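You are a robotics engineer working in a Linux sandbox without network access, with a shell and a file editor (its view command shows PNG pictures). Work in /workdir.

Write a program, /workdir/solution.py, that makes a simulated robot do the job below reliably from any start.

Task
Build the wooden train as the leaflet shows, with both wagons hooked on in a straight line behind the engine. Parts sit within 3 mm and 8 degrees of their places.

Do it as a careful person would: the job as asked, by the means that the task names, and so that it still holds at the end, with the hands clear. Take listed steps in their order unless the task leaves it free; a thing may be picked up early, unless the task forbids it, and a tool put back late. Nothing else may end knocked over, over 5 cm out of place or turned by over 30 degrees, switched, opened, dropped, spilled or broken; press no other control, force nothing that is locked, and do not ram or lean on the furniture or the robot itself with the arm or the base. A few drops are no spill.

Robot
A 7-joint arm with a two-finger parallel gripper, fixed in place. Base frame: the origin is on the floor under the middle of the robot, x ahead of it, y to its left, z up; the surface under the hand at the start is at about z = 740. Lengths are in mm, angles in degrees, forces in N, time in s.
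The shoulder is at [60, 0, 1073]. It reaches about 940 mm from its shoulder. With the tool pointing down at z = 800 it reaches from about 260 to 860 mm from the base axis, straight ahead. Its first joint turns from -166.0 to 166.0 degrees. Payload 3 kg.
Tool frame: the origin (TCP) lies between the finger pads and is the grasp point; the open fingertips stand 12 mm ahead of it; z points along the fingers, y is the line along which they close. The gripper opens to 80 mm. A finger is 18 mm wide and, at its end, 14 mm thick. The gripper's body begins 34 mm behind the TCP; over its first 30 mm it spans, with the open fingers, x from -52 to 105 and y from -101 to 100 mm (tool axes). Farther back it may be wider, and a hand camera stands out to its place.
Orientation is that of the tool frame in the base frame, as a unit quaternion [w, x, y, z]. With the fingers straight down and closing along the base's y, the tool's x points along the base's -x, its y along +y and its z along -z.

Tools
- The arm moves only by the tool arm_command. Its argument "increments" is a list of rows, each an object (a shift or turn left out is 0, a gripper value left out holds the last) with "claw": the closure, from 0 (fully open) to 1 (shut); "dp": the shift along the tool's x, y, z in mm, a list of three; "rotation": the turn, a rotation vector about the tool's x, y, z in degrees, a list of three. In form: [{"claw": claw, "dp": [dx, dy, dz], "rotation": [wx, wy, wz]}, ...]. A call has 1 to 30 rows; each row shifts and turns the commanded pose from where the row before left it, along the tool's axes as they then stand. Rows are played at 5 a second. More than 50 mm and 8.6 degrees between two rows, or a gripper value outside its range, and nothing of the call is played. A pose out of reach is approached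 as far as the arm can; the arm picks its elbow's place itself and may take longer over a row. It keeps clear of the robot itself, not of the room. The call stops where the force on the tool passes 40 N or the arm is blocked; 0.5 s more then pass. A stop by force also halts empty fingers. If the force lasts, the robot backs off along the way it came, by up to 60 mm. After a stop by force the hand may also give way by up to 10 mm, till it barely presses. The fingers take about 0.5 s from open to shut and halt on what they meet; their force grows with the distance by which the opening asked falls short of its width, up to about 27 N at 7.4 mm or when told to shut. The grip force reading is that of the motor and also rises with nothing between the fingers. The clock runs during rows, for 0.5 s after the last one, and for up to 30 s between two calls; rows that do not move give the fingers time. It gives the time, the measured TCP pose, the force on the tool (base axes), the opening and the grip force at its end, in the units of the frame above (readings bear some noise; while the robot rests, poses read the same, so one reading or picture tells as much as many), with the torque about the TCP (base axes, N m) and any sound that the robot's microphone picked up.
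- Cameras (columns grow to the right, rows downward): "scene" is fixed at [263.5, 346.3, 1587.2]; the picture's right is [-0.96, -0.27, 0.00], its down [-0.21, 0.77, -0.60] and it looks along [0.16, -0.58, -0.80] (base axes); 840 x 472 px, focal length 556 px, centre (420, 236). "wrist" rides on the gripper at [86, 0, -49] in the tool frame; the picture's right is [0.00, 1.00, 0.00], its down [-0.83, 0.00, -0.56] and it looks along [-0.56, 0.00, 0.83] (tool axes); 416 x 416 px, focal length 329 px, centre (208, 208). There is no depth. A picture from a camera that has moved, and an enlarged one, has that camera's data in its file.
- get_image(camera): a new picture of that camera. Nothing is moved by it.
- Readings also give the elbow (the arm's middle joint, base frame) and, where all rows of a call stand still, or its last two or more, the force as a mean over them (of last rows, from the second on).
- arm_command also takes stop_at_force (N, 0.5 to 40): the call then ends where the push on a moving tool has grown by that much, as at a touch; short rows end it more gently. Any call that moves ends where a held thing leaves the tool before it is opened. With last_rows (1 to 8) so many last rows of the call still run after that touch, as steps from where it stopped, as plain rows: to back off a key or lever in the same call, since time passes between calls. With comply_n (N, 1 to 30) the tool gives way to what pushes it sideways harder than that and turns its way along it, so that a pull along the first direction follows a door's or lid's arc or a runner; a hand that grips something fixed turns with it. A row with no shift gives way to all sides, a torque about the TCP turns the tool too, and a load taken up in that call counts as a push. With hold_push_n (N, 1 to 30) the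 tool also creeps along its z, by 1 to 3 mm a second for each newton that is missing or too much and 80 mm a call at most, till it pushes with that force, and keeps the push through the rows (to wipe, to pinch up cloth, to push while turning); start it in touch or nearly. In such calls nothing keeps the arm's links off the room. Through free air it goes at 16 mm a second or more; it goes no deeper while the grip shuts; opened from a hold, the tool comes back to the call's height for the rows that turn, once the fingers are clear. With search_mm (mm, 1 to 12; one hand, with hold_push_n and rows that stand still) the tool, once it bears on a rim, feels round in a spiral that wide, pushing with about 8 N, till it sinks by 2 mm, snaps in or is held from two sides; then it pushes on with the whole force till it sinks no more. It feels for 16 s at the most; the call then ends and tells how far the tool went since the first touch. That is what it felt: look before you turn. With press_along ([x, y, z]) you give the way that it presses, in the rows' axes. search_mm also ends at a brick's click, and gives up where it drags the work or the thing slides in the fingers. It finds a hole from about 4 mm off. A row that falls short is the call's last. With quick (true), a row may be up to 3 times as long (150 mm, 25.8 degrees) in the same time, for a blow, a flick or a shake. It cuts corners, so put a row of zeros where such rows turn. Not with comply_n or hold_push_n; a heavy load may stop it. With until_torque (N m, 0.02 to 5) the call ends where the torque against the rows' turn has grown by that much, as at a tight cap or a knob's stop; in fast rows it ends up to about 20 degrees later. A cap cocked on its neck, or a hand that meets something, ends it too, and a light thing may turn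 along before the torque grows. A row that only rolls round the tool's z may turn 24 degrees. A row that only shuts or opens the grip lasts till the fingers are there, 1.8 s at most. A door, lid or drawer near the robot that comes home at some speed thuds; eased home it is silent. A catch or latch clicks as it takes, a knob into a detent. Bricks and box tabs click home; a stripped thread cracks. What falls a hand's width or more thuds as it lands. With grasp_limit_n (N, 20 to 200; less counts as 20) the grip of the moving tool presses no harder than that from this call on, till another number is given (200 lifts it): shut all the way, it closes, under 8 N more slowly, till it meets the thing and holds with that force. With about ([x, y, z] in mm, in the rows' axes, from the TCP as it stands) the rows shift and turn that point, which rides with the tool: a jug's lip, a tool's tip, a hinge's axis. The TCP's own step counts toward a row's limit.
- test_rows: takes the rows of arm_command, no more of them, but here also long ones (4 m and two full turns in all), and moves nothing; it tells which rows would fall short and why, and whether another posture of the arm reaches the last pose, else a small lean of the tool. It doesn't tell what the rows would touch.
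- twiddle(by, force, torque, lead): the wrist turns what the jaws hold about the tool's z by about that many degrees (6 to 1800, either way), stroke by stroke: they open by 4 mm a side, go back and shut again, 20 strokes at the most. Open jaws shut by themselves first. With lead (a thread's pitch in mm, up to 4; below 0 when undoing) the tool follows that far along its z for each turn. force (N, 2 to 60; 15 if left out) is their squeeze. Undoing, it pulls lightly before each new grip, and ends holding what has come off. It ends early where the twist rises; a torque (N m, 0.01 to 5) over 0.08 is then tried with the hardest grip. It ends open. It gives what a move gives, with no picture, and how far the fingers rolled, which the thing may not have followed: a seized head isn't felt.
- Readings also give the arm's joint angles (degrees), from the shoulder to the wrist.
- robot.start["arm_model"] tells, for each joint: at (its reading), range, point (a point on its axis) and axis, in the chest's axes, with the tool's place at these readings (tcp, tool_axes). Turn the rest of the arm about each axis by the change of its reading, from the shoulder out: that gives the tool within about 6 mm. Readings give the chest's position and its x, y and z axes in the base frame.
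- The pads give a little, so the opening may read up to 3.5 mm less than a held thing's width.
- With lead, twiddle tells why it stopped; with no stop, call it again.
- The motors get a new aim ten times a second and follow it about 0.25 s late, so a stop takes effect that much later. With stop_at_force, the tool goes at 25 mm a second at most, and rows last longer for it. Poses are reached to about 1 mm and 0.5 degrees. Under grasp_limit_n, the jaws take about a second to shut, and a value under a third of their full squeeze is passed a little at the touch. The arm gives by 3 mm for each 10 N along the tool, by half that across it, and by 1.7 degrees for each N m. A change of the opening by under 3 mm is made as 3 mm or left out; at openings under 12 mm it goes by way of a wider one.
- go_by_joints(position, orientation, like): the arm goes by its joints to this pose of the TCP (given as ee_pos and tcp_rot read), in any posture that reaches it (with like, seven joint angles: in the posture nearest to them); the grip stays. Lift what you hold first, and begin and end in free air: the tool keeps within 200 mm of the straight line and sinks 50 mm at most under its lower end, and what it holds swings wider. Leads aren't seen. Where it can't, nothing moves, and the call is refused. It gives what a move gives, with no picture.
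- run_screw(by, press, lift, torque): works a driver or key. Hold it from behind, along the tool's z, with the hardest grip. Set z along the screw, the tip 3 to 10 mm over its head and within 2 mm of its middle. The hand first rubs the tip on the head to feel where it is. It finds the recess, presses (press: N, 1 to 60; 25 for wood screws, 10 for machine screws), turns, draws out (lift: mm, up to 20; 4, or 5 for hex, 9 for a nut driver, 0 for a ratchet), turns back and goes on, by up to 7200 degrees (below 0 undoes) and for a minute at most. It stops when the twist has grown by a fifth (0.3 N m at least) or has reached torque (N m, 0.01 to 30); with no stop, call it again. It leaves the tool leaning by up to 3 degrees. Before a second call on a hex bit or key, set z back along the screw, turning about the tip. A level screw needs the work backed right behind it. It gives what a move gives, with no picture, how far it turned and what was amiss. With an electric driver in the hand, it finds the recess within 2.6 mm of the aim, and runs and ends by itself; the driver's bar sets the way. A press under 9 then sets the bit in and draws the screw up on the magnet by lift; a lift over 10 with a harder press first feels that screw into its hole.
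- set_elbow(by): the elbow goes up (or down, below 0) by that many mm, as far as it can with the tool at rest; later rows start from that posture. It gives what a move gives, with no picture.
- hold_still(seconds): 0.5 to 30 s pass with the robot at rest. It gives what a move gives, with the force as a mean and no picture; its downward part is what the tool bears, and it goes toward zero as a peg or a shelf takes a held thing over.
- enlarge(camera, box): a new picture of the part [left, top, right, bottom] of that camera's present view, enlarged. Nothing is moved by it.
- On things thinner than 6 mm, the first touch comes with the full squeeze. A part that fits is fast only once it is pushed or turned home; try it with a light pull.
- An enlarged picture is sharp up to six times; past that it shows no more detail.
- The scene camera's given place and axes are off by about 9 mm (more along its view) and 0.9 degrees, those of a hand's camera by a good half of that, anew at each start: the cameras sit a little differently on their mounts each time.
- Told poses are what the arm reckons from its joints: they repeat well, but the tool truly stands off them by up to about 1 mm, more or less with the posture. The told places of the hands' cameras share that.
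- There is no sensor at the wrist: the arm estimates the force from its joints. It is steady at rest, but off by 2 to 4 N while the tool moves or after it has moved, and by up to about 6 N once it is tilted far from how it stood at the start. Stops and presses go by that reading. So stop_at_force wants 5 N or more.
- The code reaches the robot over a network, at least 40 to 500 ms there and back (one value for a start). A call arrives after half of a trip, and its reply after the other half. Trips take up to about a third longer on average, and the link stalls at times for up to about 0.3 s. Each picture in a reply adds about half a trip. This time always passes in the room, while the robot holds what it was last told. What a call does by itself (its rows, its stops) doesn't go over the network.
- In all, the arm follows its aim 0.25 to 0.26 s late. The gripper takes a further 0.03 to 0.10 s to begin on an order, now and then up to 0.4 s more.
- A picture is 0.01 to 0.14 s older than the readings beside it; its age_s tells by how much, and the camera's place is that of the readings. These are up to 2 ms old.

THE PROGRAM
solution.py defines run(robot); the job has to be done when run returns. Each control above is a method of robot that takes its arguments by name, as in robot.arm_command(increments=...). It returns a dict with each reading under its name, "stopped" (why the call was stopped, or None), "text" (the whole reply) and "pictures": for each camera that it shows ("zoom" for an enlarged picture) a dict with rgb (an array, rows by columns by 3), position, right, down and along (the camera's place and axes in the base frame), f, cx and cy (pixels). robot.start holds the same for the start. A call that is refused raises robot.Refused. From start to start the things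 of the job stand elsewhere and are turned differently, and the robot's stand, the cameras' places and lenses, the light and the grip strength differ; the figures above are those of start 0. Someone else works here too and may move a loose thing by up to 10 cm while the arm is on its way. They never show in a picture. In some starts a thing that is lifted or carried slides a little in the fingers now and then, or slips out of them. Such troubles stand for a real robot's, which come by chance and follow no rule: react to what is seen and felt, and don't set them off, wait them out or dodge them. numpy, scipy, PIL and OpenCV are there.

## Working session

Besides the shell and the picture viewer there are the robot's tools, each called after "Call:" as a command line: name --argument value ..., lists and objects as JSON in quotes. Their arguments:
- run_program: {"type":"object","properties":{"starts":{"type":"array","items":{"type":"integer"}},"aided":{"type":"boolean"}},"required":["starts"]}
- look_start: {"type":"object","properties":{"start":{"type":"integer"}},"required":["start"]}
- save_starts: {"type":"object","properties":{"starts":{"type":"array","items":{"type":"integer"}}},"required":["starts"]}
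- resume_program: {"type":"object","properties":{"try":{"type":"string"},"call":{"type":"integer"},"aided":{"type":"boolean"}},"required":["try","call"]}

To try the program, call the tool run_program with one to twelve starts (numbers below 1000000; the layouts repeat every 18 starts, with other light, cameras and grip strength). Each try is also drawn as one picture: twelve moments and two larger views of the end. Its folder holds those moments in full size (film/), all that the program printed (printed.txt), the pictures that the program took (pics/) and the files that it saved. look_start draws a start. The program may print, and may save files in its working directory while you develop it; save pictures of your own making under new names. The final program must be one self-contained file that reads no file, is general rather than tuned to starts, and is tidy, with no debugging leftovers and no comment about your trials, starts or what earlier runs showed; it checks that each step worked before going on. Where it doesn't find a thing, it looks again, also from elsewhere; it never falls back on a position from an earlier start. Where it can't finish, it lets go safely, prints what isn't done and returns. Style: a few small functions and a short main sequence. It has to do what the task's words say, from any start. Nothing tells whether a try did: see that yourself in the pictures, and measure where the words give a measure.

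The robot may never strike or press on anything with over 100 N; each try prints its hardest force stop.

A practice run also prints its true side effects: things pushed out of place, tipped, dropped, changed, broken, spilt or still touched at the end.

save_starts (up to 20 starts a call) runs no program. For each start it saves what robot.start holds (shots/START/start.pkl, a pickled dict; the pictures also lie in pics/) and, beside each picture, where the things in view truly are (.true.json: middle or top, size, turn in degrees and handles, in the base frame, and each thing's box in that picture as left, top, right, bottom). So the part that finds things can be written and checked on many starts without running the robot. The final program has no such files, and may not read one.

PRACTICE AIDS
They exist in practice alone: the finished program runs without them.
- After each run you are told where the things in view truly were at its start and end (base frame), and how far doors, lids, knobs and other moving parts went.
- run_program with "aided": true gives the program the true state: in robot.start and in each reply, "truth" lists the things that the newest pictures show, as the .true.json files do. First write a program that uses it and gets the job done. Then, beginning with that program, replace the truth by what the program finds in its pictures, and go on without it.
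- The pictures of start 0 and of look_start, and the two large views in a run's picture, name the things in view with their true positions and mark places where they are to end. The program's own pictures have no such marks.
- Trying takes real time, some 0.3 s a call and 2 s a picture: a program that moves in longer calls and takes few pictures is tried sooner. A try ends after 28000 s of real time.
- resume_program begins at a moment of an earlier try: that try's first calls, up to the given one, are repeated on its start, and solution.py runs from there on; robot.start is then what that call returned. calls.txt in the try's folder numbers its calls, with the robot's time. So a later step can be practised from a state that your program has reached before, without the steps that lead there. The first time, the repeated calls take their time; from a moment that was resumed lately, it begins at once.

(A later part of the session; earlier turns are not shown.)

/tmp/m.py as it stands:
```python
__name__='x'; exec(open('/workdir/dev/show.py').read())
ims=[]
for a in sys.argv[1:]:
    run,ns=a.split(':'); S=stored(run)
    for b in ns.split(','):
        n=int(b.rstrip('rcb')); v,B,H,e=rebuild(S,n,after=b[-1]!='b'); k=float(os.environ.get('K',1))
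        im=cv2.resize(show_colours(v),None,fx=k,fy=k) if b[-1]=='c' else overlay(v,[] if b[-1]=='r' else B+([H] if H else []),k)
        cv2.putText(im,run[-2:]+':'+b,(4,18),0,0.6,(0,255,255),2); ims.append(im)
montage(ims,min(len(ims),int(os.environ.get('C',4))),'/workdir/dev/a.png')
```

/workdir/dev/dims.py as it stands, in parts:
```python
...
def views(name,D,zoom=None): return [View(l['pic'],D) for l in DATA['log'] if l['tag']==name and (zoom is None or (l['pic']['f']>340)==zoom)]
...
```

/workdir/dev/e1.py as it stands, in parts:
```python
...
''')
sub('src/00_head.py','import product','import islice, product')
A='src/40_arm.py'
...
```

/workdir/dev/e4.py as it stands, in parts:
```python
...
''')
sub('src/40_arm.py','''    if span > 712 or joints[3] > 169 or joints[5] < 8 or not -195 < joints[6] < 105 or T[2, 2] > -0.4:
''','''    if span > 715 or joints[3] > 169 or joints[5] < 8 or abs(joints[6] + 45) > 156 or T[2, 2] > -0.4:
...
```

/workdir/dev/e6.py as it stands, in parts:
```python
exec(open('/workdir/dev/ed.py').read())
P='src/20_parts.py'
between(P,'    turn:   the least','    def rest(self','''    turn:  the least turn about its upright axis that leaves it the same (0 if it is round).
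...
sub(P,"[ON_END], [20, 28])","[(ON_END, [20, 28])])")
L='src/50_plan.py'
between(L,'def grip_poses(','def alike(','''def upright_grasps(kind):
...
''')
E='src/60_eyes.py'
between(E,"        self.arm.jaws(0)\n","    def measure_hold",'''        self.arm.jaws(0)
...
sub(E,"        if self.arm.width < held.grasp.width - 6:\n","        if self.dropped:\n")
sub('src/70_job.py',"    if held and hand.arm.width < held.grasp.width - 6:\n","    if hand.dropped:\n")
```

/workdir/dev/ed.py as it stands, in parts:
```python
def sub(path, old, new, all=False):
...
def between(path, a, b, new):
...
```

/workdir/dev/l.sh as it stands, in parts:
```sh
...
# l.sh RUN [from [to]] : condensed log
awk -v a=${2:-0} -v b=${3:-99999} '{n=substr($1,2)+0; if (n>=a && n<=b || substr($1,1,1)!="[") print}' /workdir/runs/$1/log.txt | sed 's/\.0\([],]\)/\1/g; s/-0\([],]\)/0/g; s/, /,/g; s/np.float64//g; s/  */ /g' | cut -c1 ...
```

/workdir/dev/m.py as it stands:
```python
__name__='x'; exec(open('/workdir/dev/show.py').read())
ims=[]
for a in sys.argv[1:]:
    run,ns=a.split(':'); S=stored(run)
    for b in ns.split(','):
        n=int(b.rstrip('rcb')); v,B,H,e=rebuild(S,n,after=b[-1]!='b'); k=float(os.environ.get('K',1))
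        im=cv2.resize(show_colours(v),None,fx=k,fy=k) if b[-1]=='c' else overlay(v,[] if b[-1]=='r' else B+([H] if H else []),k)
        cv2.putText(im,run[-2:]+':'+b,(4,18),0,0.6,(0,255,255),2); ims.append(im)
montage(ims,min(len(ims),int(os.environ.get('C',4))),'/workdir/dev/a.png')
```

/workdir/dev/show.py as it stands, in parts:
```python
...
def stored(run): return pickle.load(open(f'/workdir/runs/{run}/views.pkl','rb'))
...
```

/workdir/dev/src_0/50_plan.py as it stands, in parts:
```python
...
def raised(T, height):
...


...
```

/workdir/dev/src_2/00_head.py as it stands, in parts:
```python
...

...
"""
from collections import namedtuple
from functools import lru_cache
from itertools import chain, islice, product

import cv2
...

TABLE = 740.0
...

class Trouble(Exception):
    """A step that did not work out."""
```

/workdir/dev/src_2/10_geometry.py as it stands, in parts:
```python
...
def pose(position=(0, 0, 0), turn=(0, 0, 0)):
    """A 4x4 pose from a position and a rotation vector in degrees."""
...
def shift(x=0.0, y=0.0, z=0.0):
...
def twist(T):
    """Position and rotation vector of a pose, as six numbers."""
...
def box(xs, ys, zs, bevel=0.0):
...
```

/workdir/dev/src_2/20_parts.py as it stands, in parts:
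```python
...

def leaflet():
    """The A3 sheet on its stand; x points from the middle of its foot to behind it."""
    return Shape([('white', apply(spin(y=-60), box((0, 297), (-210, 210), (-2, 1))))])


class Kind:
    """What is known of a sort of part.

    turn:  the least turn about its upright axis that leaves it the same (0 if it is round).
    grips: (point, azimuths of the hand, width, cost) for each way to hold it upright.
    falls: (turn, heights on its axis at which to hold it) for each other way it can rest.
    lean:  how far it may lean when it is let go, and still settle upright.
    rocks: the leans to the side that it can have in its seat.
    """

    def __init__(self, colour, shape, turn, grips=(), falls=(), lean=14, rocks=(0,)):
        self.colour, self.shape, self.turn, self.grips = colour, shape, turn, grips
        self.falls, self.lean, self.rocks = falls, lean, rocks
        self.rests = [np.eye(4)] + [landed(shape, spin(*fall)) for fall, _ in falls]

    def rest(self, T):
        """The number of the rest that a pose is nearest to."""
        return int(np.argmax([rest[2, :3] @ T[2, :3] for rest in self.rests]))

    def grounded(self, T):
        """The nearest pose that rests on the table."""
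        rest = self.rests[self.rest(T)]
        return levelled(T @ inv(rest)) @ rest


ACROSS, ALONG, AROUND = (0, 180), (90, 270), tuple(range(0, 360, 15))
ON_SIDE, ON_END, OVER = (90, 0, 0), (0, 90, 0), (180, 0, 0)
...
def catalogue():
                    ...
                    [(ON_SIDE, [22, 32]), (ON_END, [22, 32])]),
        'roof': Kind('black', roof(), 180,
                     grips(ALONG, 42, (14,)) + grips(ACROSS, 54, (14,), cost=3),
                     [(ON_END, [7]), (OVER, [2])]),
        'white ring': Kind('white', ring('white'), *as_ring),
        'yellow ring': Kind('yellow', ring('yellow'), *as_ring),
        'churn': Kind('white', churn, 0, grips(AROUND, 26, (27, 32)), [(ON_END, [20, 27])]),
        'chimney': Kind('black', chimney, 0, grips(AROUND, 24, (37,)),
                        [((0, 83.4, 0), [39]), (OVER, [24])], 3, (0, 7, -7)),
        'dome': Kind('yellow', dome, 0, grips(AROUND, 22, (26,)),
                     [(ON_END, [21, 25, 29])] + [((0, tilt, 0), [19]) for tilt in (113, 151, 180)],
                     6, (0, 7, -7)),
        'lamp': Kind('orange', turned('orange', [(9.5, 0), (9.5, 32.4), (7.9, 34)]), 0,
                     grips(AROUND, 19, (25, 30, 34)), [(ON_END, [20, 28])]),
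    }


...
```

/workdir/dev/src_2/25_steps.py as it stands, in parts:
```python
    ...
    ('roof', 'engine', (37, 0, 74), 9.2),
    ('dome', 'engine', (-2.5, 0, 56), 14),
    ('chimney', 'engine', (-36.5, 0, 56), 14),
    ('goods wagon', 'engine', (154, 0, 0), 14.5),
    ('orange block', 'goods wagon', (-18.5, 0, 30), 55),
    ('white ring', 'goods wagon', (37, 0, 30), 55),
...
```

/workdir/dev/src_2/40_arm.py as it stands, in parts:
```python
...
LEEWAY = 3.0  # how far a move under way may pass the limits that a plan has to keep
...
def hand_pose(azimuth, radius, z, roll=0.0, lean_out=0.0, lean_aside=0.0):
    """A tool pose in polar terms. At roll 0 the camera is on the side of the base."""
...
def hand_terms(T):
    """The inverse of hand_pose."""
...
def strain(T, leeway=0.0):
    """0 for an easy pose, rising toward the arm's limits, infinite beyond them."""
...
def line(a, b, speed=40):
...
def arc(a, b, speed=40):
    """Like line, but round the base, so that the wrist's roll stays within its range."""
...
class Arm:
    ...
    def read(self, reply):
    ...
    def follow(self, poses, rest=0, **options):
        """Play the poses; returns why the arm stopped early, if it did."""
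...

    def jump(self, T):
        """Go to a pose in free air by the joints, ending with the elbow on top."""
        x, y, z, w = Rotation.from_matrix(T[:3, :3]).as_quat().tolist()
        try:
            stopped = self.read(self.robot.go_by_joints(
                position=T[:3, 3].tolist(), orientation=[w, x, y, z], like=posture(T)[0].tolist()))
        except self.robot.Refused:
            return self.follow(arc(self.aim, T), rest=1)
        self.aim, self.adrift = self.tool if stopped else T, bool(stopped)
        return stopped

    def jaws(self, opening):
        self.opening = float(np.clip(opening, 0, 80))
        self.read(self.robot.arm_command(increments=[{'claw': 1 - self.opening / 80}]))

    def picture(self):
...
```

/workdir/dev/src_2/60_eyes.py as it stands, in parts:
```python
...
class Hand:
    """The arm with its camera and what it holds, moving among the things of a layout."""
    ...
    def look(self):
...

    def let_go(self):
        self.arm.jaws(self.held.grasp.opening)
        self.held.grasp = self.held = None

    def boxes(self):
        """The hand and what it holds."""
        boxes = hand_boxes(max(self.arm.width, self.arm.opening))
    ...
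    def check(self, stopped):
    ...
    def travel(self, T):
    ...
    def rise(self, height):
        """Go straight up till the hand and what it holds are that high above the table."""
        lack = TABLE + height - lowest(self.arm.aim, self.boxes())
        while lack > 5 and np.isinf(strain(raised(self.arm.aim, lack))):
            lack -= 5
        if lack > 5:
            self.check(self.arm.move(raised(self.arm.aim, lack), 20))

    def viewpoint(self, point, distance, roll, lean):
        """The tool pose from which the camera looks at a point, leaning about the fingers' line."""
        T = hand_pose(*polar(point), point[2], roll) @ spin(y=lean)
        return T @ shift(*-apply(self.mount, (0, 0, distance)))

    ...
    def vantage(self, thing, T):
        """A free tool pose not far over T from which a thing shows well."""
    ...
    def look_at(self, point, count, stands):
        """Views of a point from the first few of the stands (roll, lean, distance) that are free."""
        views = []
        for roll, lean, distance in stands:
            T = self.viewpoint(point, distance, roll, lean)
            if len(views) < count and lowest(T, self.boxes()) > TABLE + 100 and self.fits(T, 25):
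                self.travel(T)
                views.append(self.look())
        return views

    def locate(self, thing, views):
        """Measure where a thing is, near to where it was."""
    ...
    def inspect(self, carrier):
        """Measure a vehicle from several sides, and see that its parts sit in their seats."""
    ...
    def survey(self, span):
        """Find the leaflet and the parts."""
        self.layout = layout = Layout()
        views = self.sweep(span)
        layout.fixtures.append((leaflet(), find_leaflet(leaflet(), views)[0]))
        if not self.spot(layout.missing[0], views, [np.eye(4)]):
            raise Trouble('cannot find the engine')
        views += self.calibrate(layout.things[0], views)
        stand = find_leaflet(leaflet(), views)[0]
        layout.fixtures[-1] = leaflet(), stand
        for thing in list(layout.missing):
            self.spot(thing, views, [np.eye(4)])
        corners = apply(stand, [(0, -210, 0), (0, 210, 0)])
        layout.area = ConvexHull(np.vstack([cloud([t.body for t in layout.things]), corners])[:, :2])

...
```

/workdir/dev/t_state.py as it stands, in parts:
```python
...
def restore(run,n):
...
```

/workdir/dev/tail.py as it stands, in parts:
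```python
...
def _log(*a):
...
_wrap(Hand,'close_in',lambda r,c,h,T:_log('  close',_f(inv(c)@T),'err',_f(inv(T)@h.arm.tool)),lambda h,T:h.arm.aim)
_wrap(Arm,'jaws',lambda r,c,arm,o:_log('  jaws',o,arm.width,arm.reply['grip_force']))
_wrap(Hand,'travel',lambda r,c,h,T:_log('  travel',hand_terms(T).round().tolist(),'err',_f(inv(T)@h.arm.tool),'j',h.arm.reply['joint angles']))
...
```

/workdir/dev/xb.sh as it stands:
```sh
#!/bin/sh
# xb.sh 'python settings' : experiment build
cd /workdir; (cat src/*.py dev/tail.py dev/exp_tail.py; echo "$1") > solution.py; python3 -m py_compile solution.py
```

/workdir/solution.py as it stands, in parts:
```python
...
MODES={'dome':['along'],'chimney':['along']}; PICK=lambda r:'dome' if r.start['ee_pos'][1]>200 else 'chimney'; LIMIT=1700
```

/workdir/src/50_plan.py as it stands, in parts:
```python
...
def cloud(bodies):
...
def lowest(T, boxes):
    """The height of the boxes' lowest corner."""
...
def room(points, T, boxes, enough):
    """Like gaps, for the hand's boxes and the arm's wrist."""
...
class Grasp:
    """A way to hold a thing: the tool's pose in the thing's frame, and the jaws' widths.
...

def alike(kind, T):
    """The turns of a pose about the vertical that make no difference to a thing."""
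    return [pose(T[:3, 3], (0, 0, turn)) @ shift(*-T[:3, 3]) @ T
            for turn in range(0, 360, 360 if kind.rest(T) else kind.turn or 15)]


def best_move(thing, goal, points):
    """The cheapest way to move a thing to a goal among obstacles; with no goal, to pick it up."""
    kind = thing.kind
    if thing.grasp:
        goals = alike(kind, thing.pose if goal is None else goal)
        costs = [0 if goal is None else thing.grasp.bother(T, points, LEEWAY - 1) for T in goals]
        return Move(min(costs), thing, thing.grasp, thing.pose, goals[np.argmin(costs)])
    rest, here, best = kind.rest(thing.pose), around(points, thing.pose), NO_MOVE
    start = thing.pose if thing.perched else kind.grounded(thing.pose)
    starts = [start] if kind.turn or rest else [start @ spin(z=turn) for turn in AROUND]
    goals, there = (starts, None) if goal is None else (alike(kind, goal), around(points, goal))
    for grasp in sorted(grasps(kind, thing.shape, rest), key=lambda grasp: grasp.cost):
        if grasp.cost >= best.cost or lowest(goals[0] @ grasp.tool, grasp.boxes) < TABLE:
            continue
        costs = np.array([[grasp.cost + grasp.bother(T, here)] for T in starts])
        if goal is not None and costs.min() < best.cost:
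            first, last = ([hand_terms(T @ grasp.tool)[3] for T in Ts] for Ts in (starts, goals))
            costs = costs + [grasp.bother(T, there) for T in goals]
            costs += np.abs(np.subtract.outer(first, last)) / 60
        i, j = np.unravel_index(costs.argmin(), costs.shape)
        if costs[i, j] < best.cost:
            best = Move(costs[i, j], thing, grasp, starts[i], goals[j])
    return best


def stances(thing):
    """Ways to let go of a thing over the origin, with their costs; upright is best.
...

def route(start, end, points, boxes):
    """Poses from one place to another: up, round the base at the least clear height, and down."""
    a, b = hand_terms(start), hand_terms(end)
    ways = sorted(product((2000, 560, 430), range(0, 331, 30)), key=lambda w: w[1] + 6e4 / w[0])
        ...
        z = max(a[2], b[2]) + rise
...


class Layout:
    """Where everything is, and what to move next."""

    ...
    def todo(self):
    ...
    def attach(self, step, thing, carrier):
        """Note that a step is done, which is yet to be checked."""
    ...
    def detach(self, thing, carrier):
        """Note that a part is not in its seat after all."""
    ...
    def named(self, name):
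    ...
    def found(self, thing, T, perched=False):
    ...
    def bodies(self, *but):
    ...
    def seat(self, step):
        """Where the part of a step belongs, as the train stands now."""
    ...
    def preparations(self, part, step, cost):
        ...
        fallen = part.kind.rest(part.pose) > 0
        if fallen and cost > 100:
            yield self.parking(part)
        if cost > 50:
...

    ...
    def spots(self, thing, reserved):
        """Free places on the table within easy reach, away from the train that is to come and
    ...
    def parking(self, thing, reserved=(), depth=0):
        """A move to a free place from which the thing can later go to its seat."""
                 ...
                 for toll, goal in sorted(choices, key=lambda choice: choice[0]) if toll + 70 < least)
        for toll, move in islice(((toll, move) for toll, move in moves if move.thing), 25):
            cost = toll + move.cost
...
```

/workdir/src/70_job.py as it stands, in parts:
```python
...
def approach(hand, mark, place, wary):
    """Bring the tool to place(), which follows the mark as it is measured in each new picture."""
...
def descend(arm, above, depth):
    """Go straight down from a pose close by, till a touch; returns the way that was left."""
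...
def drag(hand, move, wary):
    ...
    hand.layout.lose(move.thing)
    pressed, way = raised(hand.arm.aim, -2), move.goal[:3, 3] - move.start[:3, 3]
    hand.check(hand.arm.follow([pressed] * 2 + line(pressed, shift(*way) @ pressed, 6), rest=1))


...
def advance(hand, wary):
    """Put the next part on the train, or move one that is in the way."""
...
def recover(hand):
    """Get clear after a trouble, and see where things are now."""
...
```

```bash
cd /workdir && cat > dev/o1.py <<'E'
exec(open('/workdir/dev/t_state.py').read())
STEPS=STEPS[:2]+(STEPS[3],STEPS[4],STEPS[2])+STEPS[5:]
L=restore('057_start9',202); e=stored('057_start9')[201]; t=L.named('dome')[0]; t.grasp=Grasp(inv(e['hold']),22)
print(twist(t.grasp.tool).round(1), t.kind.rest(t.pose)); P=cloud(L.bodies(t)); sp=list(islice(L.spots(t,()),8)); print(np.round(sp).tolist())
for toll,st in stances(t):
    print(toll,twist(st).round(1),lowest(st@t.grasp.tool,t.grasp.boxes).round(1),[round(best_move(t,pose((*s,TABLE))@st,P).cost,1) for s in sp[:3]])
print(L.parking(t).cost)
E
timeout 500 python3 dev/o1.py; K=1.2 python3 dev/m.py 057_start9:120,121,121r
```

```text
[-7.900e+00 -6.000e-01  3.160e+01 -3.000e-01  1.364e+02  1.000e-01] 1
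[[423.0, -1.0], [423.0, -286.0], [423.0, -91.0], [618.0, 89.0], [618.0, 164.0], [768.0, -136.0], [648.0, -301.0], [498.0, -256.0]]
500 [ 0.   0.   2.6 -0.1 43.6 -0.3] 19.0 [np.float64(0.0), np.float64(0.0), np.float64(0.0)]
0.0 [0. 0. 0. 0. 0. 0.] -20.3 [inf, inf, inf]
10.0 [ 0.   0.   0.2 -0.   3.   0. ] -14.3 [inf, inf, inf]
20.0 [ 0.   0.   0.4 -0.   6.   0. ] -8.2 [inf, inf, inf]
199.99999999999991 [ 0.   0.  11.1  0.  90.   0. ] 4.1 [inf, np.float64(21.2), inf]
209.99999999999991 [ 0.   0.   9.3 -0.1 83.  -0.1] 6.0 [inf, np.float64(4.4), np.float64(12.8)]
219.99999999999991 [ 0.   0.   7.4 -0.2 76.  -0.2] 7.8 [np.float64(33.7), np.float64(0.0), np.float64(0.0)]
inf
```

View /workdir/dev/a.png

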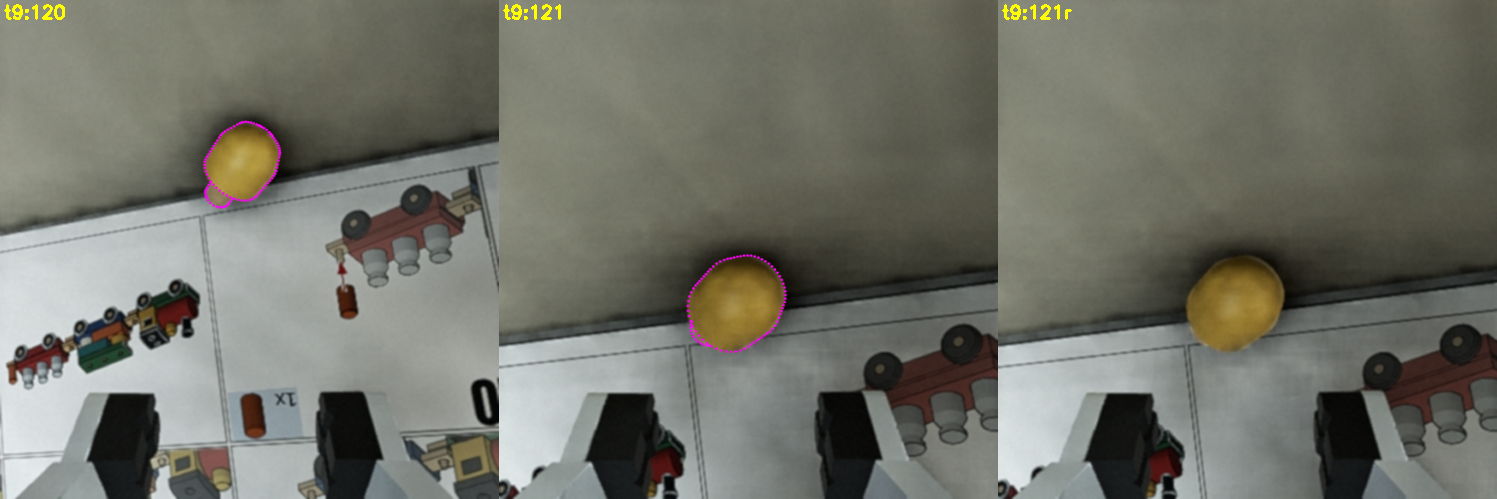

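```bash
cd /workdir && python3 - <<'E'
exec(open('/workdir/dev/ed.py').read())
P='src/50_plan.py'; J='src/70_job.py'; Y='src/60_eyes.py'; K='src/20_parts.py'
sub('src/25_steps.py',"""    ('dome', 'engine', (-2.5, 0, 56), 14),
    ('chimney', 'engine', (-36.5, 0, 56), 14),
""","""    ('chimney', 'engine', (-36.5, 0, 56), 14),
    ('dome', 'engine', (-2.5, 0, 56), 14),
""")
sub('src/00_head.py','from collections import namedtuple\n','from collections import namedtuple\nfrom contextlib import suppress\n')
sub('src/00_head.py','''    """A step that did not work out."""
''','''    """A step that did not work out."""


class NoWay(Trouble):
    """A pose that the hand cannot get to."""
''')
sub(K,'''def leaflet():''','''def leaflet(margin=0):''')
sub(K,"box((0, 297), (-210, 210), (-2, 1))","box((-margin, 297), (-210, 210), (-2, 1 + margin))")
sub(Y,"layout.fixtures[-1] = leaflet(), stand","layout.fixtures[-1] = leaflet(5), stand")
sub(K,'''    rocks: the leans to the side that it can have in its seat.
''','''    rocks: the leans to the side that it can have in its seat.
    entry: the turns from its seat's heading at which it is best put in, if not just any.
''')
sub(K,"lean=14, rocks=(0,)):","lean=14, rocks=(0,), entry=()):")
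sub(K,"self.falls, self.lean, self.rocks = falls, lean, rocks","self.falls, self.lean, self.rocks, self.entry = falls, lean, rocks, entry")
sub(K,"(OVER, [24])], 3, (0, 7, -7)),","(OVER, [24])], 3, (0, 7, -7), ALONG),")
between(P,'def alike(','    kind = thing.kind','''def alike(kind, T):
    """The turns of a pose about the vertical that make no difference to a thing."""
    angles = range(0, 360, 360 if kind.rest(T) else kind.turn or 15)
    return [pose(T[:3, 3], (0, 0, angle)) @ shift(*-T[:3, 3]) @ T
            for angle in (kind.entry if kind.entry and T[2, 3] > TABLE + 50 else angles)]


def best_move(thing, goal, points):
    """The cheapest way to move a thing to a goal among obstacles; with no goal, to pick it up."""
''')
sub(P,"for toll, move in moves if move.thing), 25)","for toll, move in moves if move.cost < np.inf), 25)")
between(P,'def route(','class Layout','''def aloft(T, z):
    """A pose raised to the height z, or as near to it as the arm gets."""
    lack = z - T[2, 3]
    while lack > 0 and np.isinf(strain(raised(T, lack))):
        lack -= 5
    return raised(T, max(lack, 0))


def route(start, end, points, boxes):
    """Poses from one place to another: up, round the base at the least clear height, and down."""
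    ends = hand_terms(start), hand_terms(end)
    ways = sorted(product((2000, 560, 430), range(0, 331, 30)), key=lambda w: w[1] + 6e4 / w[0])
    for least, (radius, rise) in product((15, 6), ways):
        z = max(start[2, 3], end[2, 3]) + rise
        first, last = aloft(start, z), aloft(end, z)
        inner = [hand_pose(t[0], radius, z, *t[3:]) for t in ends if t[1] > radius]
        corners = [first] + inner + [last]
        level = [T for p, q in zip(corners, corners[1:]) if not np.allclose(p, q) for T in arc(p, q)]
        if z < 1150 and all(np.isfinite(strain(T, LEEWAY)) and room(points, T, boxes, least).min() >= least
                            for T in level):
            up, down = ([] if np.allclose(p, q) else line(p, q) for p, q in ((start, first), (last, end)))
            return up + level + down or [end]
    raise NoWay('no clear way for the hand')


''')
between(Y,"        lack = TABLE + height - lowest(","    def viewpoint",'''        start = self.arm.aim
        end = aloft(start, start[2, 3] + TABLE + height - lowest(start, self.boxes()))
        if end[2, 3] > start[2, 3] + 5:
            self.check(self.arm.move(end, 20))

''')
sub(Y,'''                self.travel(T)
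                views.append(self.look())
''','''                with suppress(NoWay):
                    self.travel(T)
                    views.append(self.look())
''')
sub(P,"        if fallen and cost > 100:\n","        if fallen and (cost > 100 or any(part.kind.rocks)):\n")
sub(J,'''    pressed, way = raised(hand.arm.aim, -2), move.goal[:3, 3] - move.start[:3, 3]
    hand.check(hand.arm.follow([pressed] * 2 + line(pressed, shift(*way) @ pressed, 6), rest=1))
''','''    hand.check(hand.arm.rub(move.goal[:3, 3] - move.start[:3, 3], 5))
''')
sub('src/40_arm.py','''    def jump(self, T):''','''    def rub(self, way, force):
        """Go that way in touch with something, and keep pressing on it."""
        poses = [self.aim] * 3 + line(self.aim, shift(*way) @ self.aim, 4)
        stopped = self.follow(poses, hold_push_n=force)
        self.aim, self.adrift = self.tool, True
        return stopped

    def jump(self, T):''')
sub('src/40_arm.py','''    def jaws(self, opening):
        self.opening = float(np.clip(opening, 0, 80))
        self.read(self.robot.arm_command(increments=[{'claw': 1 - self.opening / 80}]))''','''    def jaws(self, opening, rest=0):
        self.opening = float(np.clip(opening, 0, 80))
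        self.read(self.robot.arm_command(increments=[{'claw': 1 - self.opening / 80}] + [{}] * rest))''')
sub(Y,'''    def let_go(self):
        self.arm.jaws(self.held.grasp.opening)
''','''    def let_go(self):
        """Open the fingers; they stay close round a part that may rock, till it has settled."""
        if any(self.held.kind.rocks):
            self.arm.jaws(self.held.grasp.width + 7, rest=8)
        self.arm.jaws(self.held.grasp.opening)
''')
sub('dev/tail.py',"lambda r,c,arm,o:_log('  jaws'","lambda r,c,arm,o,**k:_log('  jaws'")
E
cat > dev/exp_tail.py <<'E'

# ======== experiment
_rng=np.random.default_rng(int(_tm.time()*1000)%10**9); _RES=[]; _T0=_tm.time(); _MODE=[None]; PART='dome'; IDX=4
def _truth(hand,name):
    n={'dome':'yellow steam dome','chimney':'black chimney'}[name]
    return next((t for t in hand.arm.robot.truth if t['name']==n),None)
def _ok(hand,name):
    x=_truth(hand,name); return bool(x and abs(x['centre'][2]-{'dome':813,'chimney':818}[name])<2.5 and x['tilt']<12)
def _st(hand,name):
    x=_truth(hand,name); return x and (x['centre'],x['tilt'])
_pick=pick
def pick(hand,move,wary):
    t=move.thing; _MODE[0]=None; L=hand.layout
    if t.name==PART and L.todo[0]==IDX and t.kind.rest(t.pose)==0 and norm(move.goal[:3,3]-L.seat(IDX)[:3,3])<1 and (not t.perched or getattr(t,'again',0)):
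        m=_MODE[0]=_rng.choice(MODES); z,tilt=int(m.split('_')[1]),int(m.split('_')[2])
        sign=np.sign((move.goal[:3,0]@L.seat(IDX)[:3,0]))
        move=move._replace(grasp=Grasp(pose((0,0,z),(0,180+sign*tilt,0)),22))
    _pick(hand,move,wary)
_mount=mount
def mount(hand,goal,wary):
    layout,thing,step=hand.layout,hand.held,hand.layout.todo[0]; arm=hand.arm; mode=_MODE[0]
    if mode is None: return _mount(hand,goal,wary)
    carrier=layout.named('engine')[0]; home=shift(*STEPS[step][2]); turn=inv(carrier.pose@home)@goal
    G=lambda:carrier.pose@home@turn
    hand.travel(hand.vantage(carrier,raised(goal,20)@inv(hand.hold)))
    above=approach(hand,carrier,lambda:G()@shift(z=20)@inv(hand.hold),False)
    if mode.startswith('hover'): arm.follow([above]+line(above,raised(above,-17),4)+line(raised(above,-17),raised(above,-19.7),0.6),rest=1)
    else: descend(arm,above,24)
    hand.look(); off=twist(inv(carrier.pose@home)@thing.pose@inv(turn)); w=arm.width; c0=_ok(hand,'chimney')
    if off[2]>2.5: arm.move(raised(arm.aim,40),10,rest=1); raise Trouble('not in')
    if mode.startswith('firm'): arm.move(raised(arm.aim,-7),1.5,rest=2); _log('  firm',arm.reply['force']); arm.move(raised(arm.aim,7),1.5,rest=1)
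    before=carrier.pose; layout.attach(step,thing,carrier)
    arm.jaws(29,rest=8); arm.picture(); caged=_st(hand,'dome'); ok1=_ok(hand,'dome')
    arm.jaws(35); thing.grasp=hand.held=None; arm.move(raised(arm.aim,69),25,rest=1)
    view=hand.look(); ok=_ok(hand,PART) and _ok(hand,'chimney')
    _log('EXP',mode,'off',off[:5].round(1).tolist(),'chimney',c0,caged[1] if ok else (ok1,caged,_st(hand,'dome'),_st(hand,'chimney')),'OK' if ok else 'POP')
    _RES.append((mode,ok))
    if not ok: return
    hand.locate(carrier,[view]); rolled=twist(inv(before)@carrier.pose)[0]
    if abs(rolled)>2.5: _log('EXP rolled',round(rolled,1)); _RES[-1]=(mode,0.5)
    layout.unchecked.remove(carrier)
_locate=Hand.locate
def _loc(h,thing,views):
    if getattr(thing,'again',0) and thing.perched:
        if _ok(h,thing.name): return
        thing.again=False; _log('EXP late pop?',_truth(h,thing.name))
    _locate(h,thing,views)
Hand.locate=_loc
_take=Hand.take
def _tk(h,thing,grasp):
    again=getattr(thing,'again',0) and thing.perched; thing.again=False
    try: _take(h,thing,grasp)
    except Trouble: _log('EXP miss at closing',again); raise
Hand.take=_tk
def _run(robot):
    hand,setbacks,troubled=Hand(robot),0,False
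    while setbacks<6 and _tm.time()-_T0<LIMIT:
        layout=hand.layout; n=len(_RES)
        try:
            if layout.area is None: hand.survey(45)
            elif troubled or any(t.kind.grips for t in layout.missing): recover(hand)
            elif layout.unchecked and not hand.held: hand.inspect(layout.unchecked[0])
            elif layout.todo[0]>IDX:
                t=layout.placed[IDX]; T=layout.named('engine')[0].pose@shift(*STEPS[IDX][2])
                if not (_ok(hand,PART) and _ok(hand,'chimney')): _log('EXP FALSE SEAT',_st(hand,PART),_st(hand,'chimney')); print('FALSE SEAT'); break
                layout.detach(t,layout.named('engine')[0]); layout.found(t,T,True); t.again=True
            else: advance(hand,False)
            troubled=False
        except Trouble as e:
            setbacks,troubled=setbacks+1+2*('cannot find' in str(e)),True
        if len(_RES)>n: setbacks=0
    print(PART,{str(m):f'{sum(not r[1] for r in _RES if r[0]==m)}+{sum(r[1]==0.5 for r in _RES if r[0]==m)}/{sum(r[0]==m for r in _RES)}' for m in set(MODES)})
E
(timeout 500 python3 dev/t_plan.py 0 1 2 3 4 5 > dev/o_s 2>&1 &); timeout 500 python3 dev/t_plan.py 6 7 9 10 11 12; sleep 10; cat dev/o_s
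```

```text
6 16 boiler 63 t24/24 | dome 36 t0/0 | PARK yellow ring 0 t0/0 r0 l0 | PARK churn 0 t0/0 r0 l0 | PARK orange block 29 t0/0 r0 l0 11s
7 16 PARK chimney 5 t0/0 r0 l0 | dome 40 t0/0 | goods wagon 59 t35/35 | PARK lamp 0 t0/0 r0 l0 10s
9 16 goods wagon 13 t12/12 | lamp 39 t24/24 8s
10 16 dome 35 t0/0 | PARK orange block 6 t0/0 r0 l0 | PARK churn 0 t0/0 r0 l0 | goods wagon 25 t12/12 | PARK teal block 30 t0/0 r0 l0 | plank 57 t35/35 10s
11 16 roof 41 t12/12 | chimney 40 t24/24 | dome 37 t0/0 | PARK white ring 0 t0/0 r0 l0 | PARK churn 0 t0/0 r0 l0 | goods wagon 28 t12/12 | PARK orange block 30 t0/0 r0 l0 | plank 41 t12/12 13s
12 16 PARK cab 46 t24/24 r0 l0 | chimney 15 t12/12 | goods wagon 12 t12/12 9s
0 16 roof 27 t12/12 | dome 41 t0/0 | PARK teal block 11 t0/0 r0 l0 | goods wagon 34 t12/12 | PARK orange block 25 t0/0 r0 l0 | plank 47 t12/12 | PARK lamp 0 t0/0 r0 l0 11s
1 16 goods wagon 23 t12/12 | plank 36 t0/0 | PARK churn 0 t0/0 r0 l0 12s
2 16 boiler 34 t12/12 | PARK churn 0 t0/0 r0 l0 | goods wagon 25 t12/12 | orange block 73 t0/0 | PARK churn 0 t0/0 r0 l0 13s
3 16 cab 29 t12/12 | PARK teal block 0 t0/0 r0 l0 | PARK orange block 27 t0/0 r0 l0 | white ring 36 t0/0 | lamp 57 t12/12 11s
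4 16 dome 35 t0/0 | PARK orange block 3 t0/0 r0 l0 | PARK teal block 7 t0/0 r0 l0 | PARK churn 0 t0/0 r0 l0 | white ring 97 t45/45 | plank 36 t12/12 10s
5 16 cab 43 t24/24 | dome 36 t0/0 | PARK white ring 0 t0/0 r0 l0 | PARK churn 0 t0/0 r0 l0 | PARK orange block 27 t24/24 r0 l0 | teal block 21 t12/12 | plank 34 t12/12 | churn 53 t45/45 12s
```

```bash
cd /workdir && dev/xb.sh "MODES=['touch_26_12','touch_32_12','hover_26_12']*2+['firm_26_12']; LIMIT=1600"
```

```text
(no output)
```

Call:
run_program --starts '[1,8,9,16]' --aided true

```text
start 1: the program ran to its end; ended at 1532 s after 822 calls; force stops 0; side effects: none; picture: runs/058_start1/film.png
truly, at the start (base frame, mm): toy engine middle [564.0, -131.0, 787.0], turned -80.0 degrees; red boiler block middle [586.0, 196.0, 760.0], turned -171.0 degrees; black chimney middle [445.0, -56.0, 762.0], turned 53.0 degrees; yellow steam dome middle [596.0, -280.0, 757.0], turned 13.0 degrees; yellow cab block middle [678.0, -184.0, 762.0], turned 176.0 degrees; black cab roof middle [396.0, 166.0, 748.0], turned 176.0 degrees; goods wagon middle [677.0, -534.0, 788.0], turned -110.0 degrees; orange long block middle [669.0, -24.0, 751.0], turned -9.0 degrees; white round block middle [415.0, -293.0, 751.0], turned -163.0 degrees; teal long block middle [391.0, 15.0, 751.0], turned -89.0 degrees; yellow round block middle [387.0, -413.0, 751.0], turned 122.0 degrees; green plank middle [348.0, -139.0, 746.0], turned -106.0 degrees; milk wagon middle [453.0, -585.0, 767.0], turned -59.0 degrees; toy milk churn middle [512.0, -421.0, 763.0], turned -13.0 degrees; toy milk churn middle [347.0, -288.0, 763.0], turned 157.0 degrees; toy milk churn middle [569.0, -458.0, 763.0], turned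 34.0 degrees
truly, at the end (base frame, mm): toy engine middle [562.0, -126.0, 787.0], turned -80.0 degrees; red boiler block middle [556.0, -93.0, 790.0], turned 101.0 degrees; black chimney middle [555.0, -76.0, 818.0], turned 4.0 degrees; yellow steam dome middle [629.0, 215.0, 751.0], turned 113.0 degrees; yellow cab block middle [567.0, -148.0, 792.0], turned 100.0 degrees; black cab roof middle [566.0, -148.0, 821.0], turned 100.0 degrees; goods wagon middle [677.0, -534.0, 788.0], turned -110.0 degrees; orange long block middle [466.0, 145.0, 751.0], turned 19.0 degrees; white round block middle [415.0, -293.0, 751.0], turned -163.0 degrees; teal long block middle [391.0, 15.0, 751.0], turned -89.0 degrees; yellow round block middle [387.0, -413.0, 751.0], turned 122.0 degrees; green plank middle [348.0, -139.0, 746.0], turned -106.0 degrees; milk wagon middle [453.0, -585.0, 767.0], turned -59.0 degrees; toy milk churn middle [512.0, -421.0, 763.0], turned -13.0 degrees; toy milk churn middle [347.0, -288.0, 763.0], turned 157.0 degrees; toy milk churn middle [569.0, -458.0, 763.0], turned 34.0 degrees
dome {'hover_26_12': '1+0/2', 'touch_32_12': '0+0/2', 'touch_26_12': '1+0/3', 'firm_26_12': '0+0/1'}
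done 4 real 1192 cpu 200 ['0:the views of the engine disagree', '2:the arm stopped: stopped in row 12: the held thing', '4:not in', 'chimney perched', 'dome gone', 'chimney perched', '3:the fingers met something on their way down to the', 'chimney perched']

start 8: the program ran to its end; ended at 2018 s after 1290 calls; force stops 0; side effects: none; picture: runs/058_start8/film.png
truly, at the start (base frame, mm): toy engine middle [510.0, -129.0, 787.0], turned -92.0 degrees; red boiler block middle [398.0, 8.0, 760.0], turned -143.0 degrees; black chimney middle [598.0, 173.0, 762.0], turned -175.0 degrees; yellow steam dome middle [477.0, 67.0, 757.0], turned 82.0 degrees; yellow cab block middle [639.0, -99.0, 762.0], turned 92.0 degrees; black cab roof middle [638.0, 47.0, 748.0], turned 84.0 degrees; goods wagon middle [515.0, -529.0, 788.0], turned -129.0 degrees; orange long block middle [564.0, -265.0, 751.0], turned -141.0 degrees; white round block middle [610.0, -175.0, 751.0], turned 113.0 degrees; teal long block middle [291.0, -218.0, 751.0], turned 32.0 degrees; yellow round block middle [513.0, -357.0, 751.0], turned 35.0 degrees; green plank middle [368.0, -107.0, 746.0], turned 135.0 degrees; milk wagon middle [356.0, -455.0, 767.0], turned -73.0 degrees; toy milk churn middle [394.0, -236.0, 763.0], turned -85.0 degrees; toy milk churn middle [268.0, -507.0, 763.0], turned 61.0 degrees; toy milk churn middle [643.0, -354.0, 763.0], turned 2.0 degrees
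truly, at the end (base frame, mm): toy engine middle [511.0, -127.0, 787.0], turned -92.0 degrees; red boiler block middle [511.0, -94.0, 790.0], turned 89.0 degrees; black chimney middle [429.0, 26.0, 763.0], turned 4.0 degrees; yellow steam dome middle [512.0, -111.0, 813.0], turned 96.0 degrees; yellow cab block middle [510.0, -149.0, 792.0], turned 88.0 degrees; black cab roof middle [511.0, -149.0, 821.0], turned 88.0 degrees; goods wagon middle [515.0, -529.0, 788.0], turned -129.0 degrees; orange long block middle [564.0, -265.0, 751.0], turned -141.0 degrees; white round block middle [610.0, -175.0, 751.0], turned 113.0 degrees; teal long block middle [291.0, -218.0, 751.0], turned 32.0 degrees; yellow round block middle [513.0, -357.0, 751.0], turned 35.0 degrees; green plank middle [368.0, -107.0, 746.0], turned 135.0 degrees; milk wagon middle [356.0, -455.0, 767.0], turned -73.0 degrees; toy milk churn middle [394.0, -236.0, 763.0], turned -85.0 degrees; toy milk churn middle [268.0, -507.0, 763.0], turned 61.0 degrees; toy milk churn middle [643.0, -354.0, 763.0], turned 2.0 degrees
dome {'hover_26_12': '0+0/0', 'touch_32_12': '1+0/1', 'touch_26_12': '0+0/1', 'firm_26_12': '0+0/0'}
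done 4 real 1609 cpu 276 ['0:the boiler is not where it was', '4:not in', 'chimney gone', '4:no way to move the chimney']

start 9: the program ran to its end; ended at 1904 s after 1074 calls; force stops 0; side effects: none; picture: runs/058_start9/film.png
truly, at the start (base frame, mm): toy engine middle [665.0, -37.0, 787.0], turned -112.0 degrees; red boiler block middle [449.0, 18.0, 760.0], turned -151.0 degrees; black chimney middle [830.0, -59.0, 762.0], turned -171.0 degrees; yellow steam dome middle [610.0, 115.0, 757.0], turned -82.0 degrees; yellow cab block middle [790.0, -115.0, 762.0], turned -77.0 degrees; black cab roof middle [519.0, -88.0, 748.0], turned -85.0 degrees; goods wagon middle [685.0, -471.0, 788.0], turned -92.0 degrees; orange long block middle [478.0, -389.0, 751.0], turned -2.0 degrees; white round block middle [675.0, -193.0, 751.0], turned 177.0 degrees; teal long block middle [784.0, 23.0, 751.0], turned 150.0 degrees; yellow round block middle [515.0, -487.0, 751.0], turned 140.0 degrees; green plank middle [508.0, 123.0, 746.0], turned 19.0 degrees; milk wagon middle [601.0, -513.0, 767.0], turned -96.0 degrees; toy milk churn middle [774.0, -172.0, 763.0], turned -71.0 degrees; toy milk churn middle [442.0, -180.0, 763.0], turned -147.0 degrees; toy milk churn middle [425.0, -481.0, 763.0], turned 5.0 degrees
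truly, at the end (base frame, mm): toy engine middle [666.0, -34.0, 787.0], turned -111.0 degrees; red boiler block middle [679.0, -3.0, 790.0], turned -112.0 degrees; black chimney middle [485.0, -28.0, 750.0], turned 25.0 degrees; yellow steam dome middle [671.0, -19.0, 813.0], turned -68.0 degrees; yellow cab block middle [659.0, -55.0, 792.0], turned -112.0 degrees; black cab roof middle [657.0, -55.0, 821.0], turned -112.0 degrees; goods wagon middle [685.0, -471.0, 788.0], turned -92.0 degrees; orange long block middle [478.0, -389.0, 751.0], turned -2.0 degrees; white round block middle [675.0, -193.0, 751.0], turned 177.0 degrees; teal long block middle [784.0, 23.0, 751.0], turned 150.0 degrees; yellow round block middle [515.0, -487.0, 751.0], turned 140.0 degrees; green plank middle [508.0, 123.0, 746.0], turned 19.0 degrees; milk wagon middle [601.0, -513.0, 767.0], turned -96.0 degrees; toy milk churn middle [774.0, -172.0, 763.0], turned -71.0 degrees; toy milk churn middle [442.0, -180.0, 763.0], turned -147.0 degrees; toy milk churn middle [425.0, -481.0, 763.0], turned 5.0 degrees
dome {'firm_26_12': '1+0/2', 'touch_26_12': '0+0/0', 'touch_32_12': '0+0/1', 'hover_26_12': '0+0/3'}
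done 4 real 1616 cpu 362 ['0:the boiler is not where it was', '4:not in', 'chimney gone']

start 16: the program ran to its end; ended at 1827 s after 1121 calls; force stops 0; side effects: none; picture: runs/058_start16/film.png
truly, at the start (base frame, mm): toy engine middle [460.0, 377.0, 787.0], turned -51.0 degrees; red boiler block middle [502.0, 555.0, 760.0], turned -113.0 degrees; black chimney middle [310.0, 233.0, 762.0], turned -79.0 degrees; yellow steam dome middle [565.0, 227.0, 757.0], turned 144.0 degrees; yellow cab block middle [571.0, 405.0, 762.0], turned 157.0 degrees; black cab roof middle [411.0, 223.0, 748.0], turned 54.0 degrees; goods wagon middle [877.0, 58.0, 788.0], turned -7.0 degrees; orange long block middle [341.0, 312.0, 751.0], turned -20.0 degrees; white round block middle [504.0, 195.0, 751.0], turned 34.0 degrees; teal long block middle [585.0, 144.0, 751.0], turned 87.0 degrees; yellow round block middle [728.0, 301.0, 751.0], turned -173.0 degrees; green plank middle [176.0, 455.0, 746.0], turned 48.0 degrees; milk wagon middle [699.0, -61.0, 767.0], turned -47.0 degrees; toy milk churn middle [685.0, 96.0, 763.0], turned 66.0 degrees; toy milk churn middle [758.0, 201.0, 763.0], turned -28.0 degrees; toy milk churn middle [645.0, -132.0, 763.0], turned -136.0 degrees
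truly, at the end (base frame, mm): toy engine middle [461.0, 376.0, 787.0], turned -51.0 degrees; black chimney middle [400.0, 181.0, 750.0], turned 116.0 degrees; yellow cab block middle [475.0, 359.0, 792.0], turned 129.0 degrees; black cab roof middle [476.0, 358.0, 821.0], turned 128.0 degrees; goods wagon middle [877.0, 58.0, 788.0], turned -7.0 degrees; orange long block middle [340.0, 312.0, 751.0], turned -20.0 degrees; white round block middle [504.0, 195.0, 751.0], turned 34.0 degrees; teal long block middle [585.0, 144.0, 751.0], turned 87.0 degrees; yellow round block middle [728.0, 301.0, 751.0], turned -173.0 degrees; green plank middle [176.0, 455.0, 746.0], turned 48.0 degrees; milk wagon middle [699.0, -61.0, 767.0], turned -47.0 degrees; toy milk churn middle [685.0, 96.0, 763.0], turned 66.0 degrees; toy milk churn middle [758.0, 201.0, 763.0], turned -28.0 degrees; toy milk churn middle [645.0, -132.0, 763.0], turned -136.0 degrees; orange tail lamp middle [664.0, 230.0, 757.0], turned 2.0 degrees; toy engine rear wheel middle [475.0, 358.0, 757.0], turned to 8.1 degrees (shut 0.0, open 360.0)
truly, parts that move: toy engine rear wheel turns from 0 (shut) to 360 (open) degrees: 8.1 at the start, 8.1 to 8.1 on the way, 8.1 at the end
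dome {'hover_26_12': '2+0/2', 'firm_26_12': '0+0/0', 'touch_26_12': '0+0/0', 'touch_32_12': '0+0/0'}
done 4 real 1626 cpu 459 ['chimney gone', 'chimney gone', '3:the chimney is not where it was', 'chimney perched', '4:the fingers met something on their way down to the', 'chimney gone']
```

```bash
cd /workdir; for s in 1 8 9 16; do echo == $s; grep -E "EXP|TROUBLE|ASTRAY|DRAG|firm|Error" runs/058_start$s/log.txt | sed 's/\.0\([],]\)/\1/g; s/, /,/g' | cut -c1-170 | uniq -f2 | head -34; done
```

```text
== 1
[34 t56] TROUBLE the views of the engine disagree v17 [0.92,0.36] [0,0]
[119 t210] TROUBLE the arm stopped: stopped in row 12: the held thing left the tool; the commanded pose is now the measured one v51 [0.8] [0.93]
[205 t360] TROUBLE not in v84 [] [0.38,0.53]
[243 t426] EXP touch_26_12 off [1.9,0.8,-1.1,0.3,-0] chimney True 8 OK
[264 t452] EXP touch_32_12 off [1.2,0.5,-0.3,0,-0.1] chimney True 8 OK
[286 t486] EXP hover_26_12 off [-0.2,-0.8,0.2,-0,-0.1] chimney True 8 OK
[307 t519] EXP hover_26_12 off [-0.9,-1.4,0.4,0.1,-0.2] chimney True (False,([546,-100,818],36),([480,-314,751],90),([562,-84,823],29)) POP
[313 t533] ASTRAY chimney [-3.7,-1,7,-20.8,20.8,0.1]
[313 t533] ASTRAY dome False
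[333 t592] ASTRAY chimney [-2.6,-0.2,6.2,-18.8,19.2,0.1]
[339 t606] TROUBLE the fingers met something on their way down to the chimney v133 [0.78,0.83] []
[354 t639] ASTRAY chimney [-2.3,-1.3,6.3,-21.2,18.6,-0.4]
[442 t801] EXP touch_32_12 off [0.6,-0.5,-0.4,-0.2,-0.3] chimney True 6 OK
[463 t827] EXP touch_26_12 off [0.2,-1,-0.3,0.1,0.2] chimney True 4 OK
[482 t850] TROUBLE not in v184 [] [0.41,0.52]
[517 t910]   firm [-5.9,-1.4,16.7]
[523 t918] EXP firm_26_12 off [0.5,-0.8,0.7,-0.1,-0] chimney True 8 OK
[544 t944] EXP touch_26_12 off [0.3,-0.1,0.5,-0.1,-0.2] chimney True (False,([724,-162,751],90),([724,-162,751],90),([622,-3,759],42)) POP
[551 t959] ASTRAY chimney False
[551 t959] ASTRAY dome False
[675 t1223] TROUBLE cannot find: chimney v265 [0.2,0.24] [0,0.65]
[710 t1296] TROUBLE the chimney is not where it was v279 [0.17] [0.13]
[744 t1373] TROUBLE the chimney is not where it was v292 [0.23] [0.65]
[822 t1532] TROUBLE the dome is not where it was v322 [0.3] [0.6]
== 8
[39 t77] TROUBLE the boiler is not where it was v19 [0] [0]
[178 t326] EXP touch_26_12 off [0.5,0.3,0.3,0.2,0.1] chimney True 8 OK
[197 t352] TROUBLE not in v77 [] [0.43,0.5]
[238 t429] EXP touch_32_12 off [-0.2,1.4,-0.5,0,-0.1] chimney False (True,([512,-111,813],8),([512,-111,813],8),([469,223,750],83)) POP
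[245 t445] ASTRAY chimney False
[278 t504] TROUBLE no way to move the chimney v110 [0.51,0.51] [0.37,0.37]
== 9
[39 t78] TROUBLE the boiler is not where it was v19 [0] [0]
[158 t297] EXP hover_26_12 off [-0.7,-0.3,1.1,0,0.2] chimney True 8 OK
[178 t326] EXP touch_32_12 off [-0,0.4,-0.9,0.1,0.1] chimney True 4 OK
[194 t351]   firm [-7,5.1,18.2]
[200 t360] EXP firm_26_12 off [-1,-0.2,-0.8,-0.1,0.1] chimney True 8 OK
[220 t389] EXP hover_26_12 off [-0.9,-0.2,1.5,0,0] chimney True 7 OK
[240 t420] EXP hover_26_12 off [-1.7,-0.5,0.6,-0.1,-0.2] chimney True 6 OK
[256 t444] TROUBLE not in v98 [0.92] [0.49,0.5]
[290 t508]   firm [-6.7,4.6,16.8]
[296 t517] EXP firm_26_12 off [-0.3,1.2,0.5,0.2,-0.1] chimney True (True,([671,-19,813],8),([671,-19,813],8),([803,238,750],83)) POP
[306 t544] ASTRAY chimney False
== 16
[118 t185] ASTRAY chimney False
[232 t407] TROUBLE the chimney is not where it was v91 [0.15] [0.51]
[335 t578] EXP hover_26_12 off [0.6,-0.1,0.6,0.2,0.2] chimney True (True,([452,390,813],8),([452,390,813],8),([437,415,823],27)) POP
[341 t592] ASTRAY chimney [-2,-1.8,6.6,-19.2,18.3,-0.2]
[347 t615] TROUBLE the fingers met something on their way down to the chimney v133 [0.84,0.84] []
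[382 t673] EXP hover_26_12 off [0.9,-0.5,0.7,0.1,-0.4] chimney False (True,([451,389,813],4),([451,389,813],4),([300,481,750],83)) POP
[388 t687] ASTRAY chimney False
```

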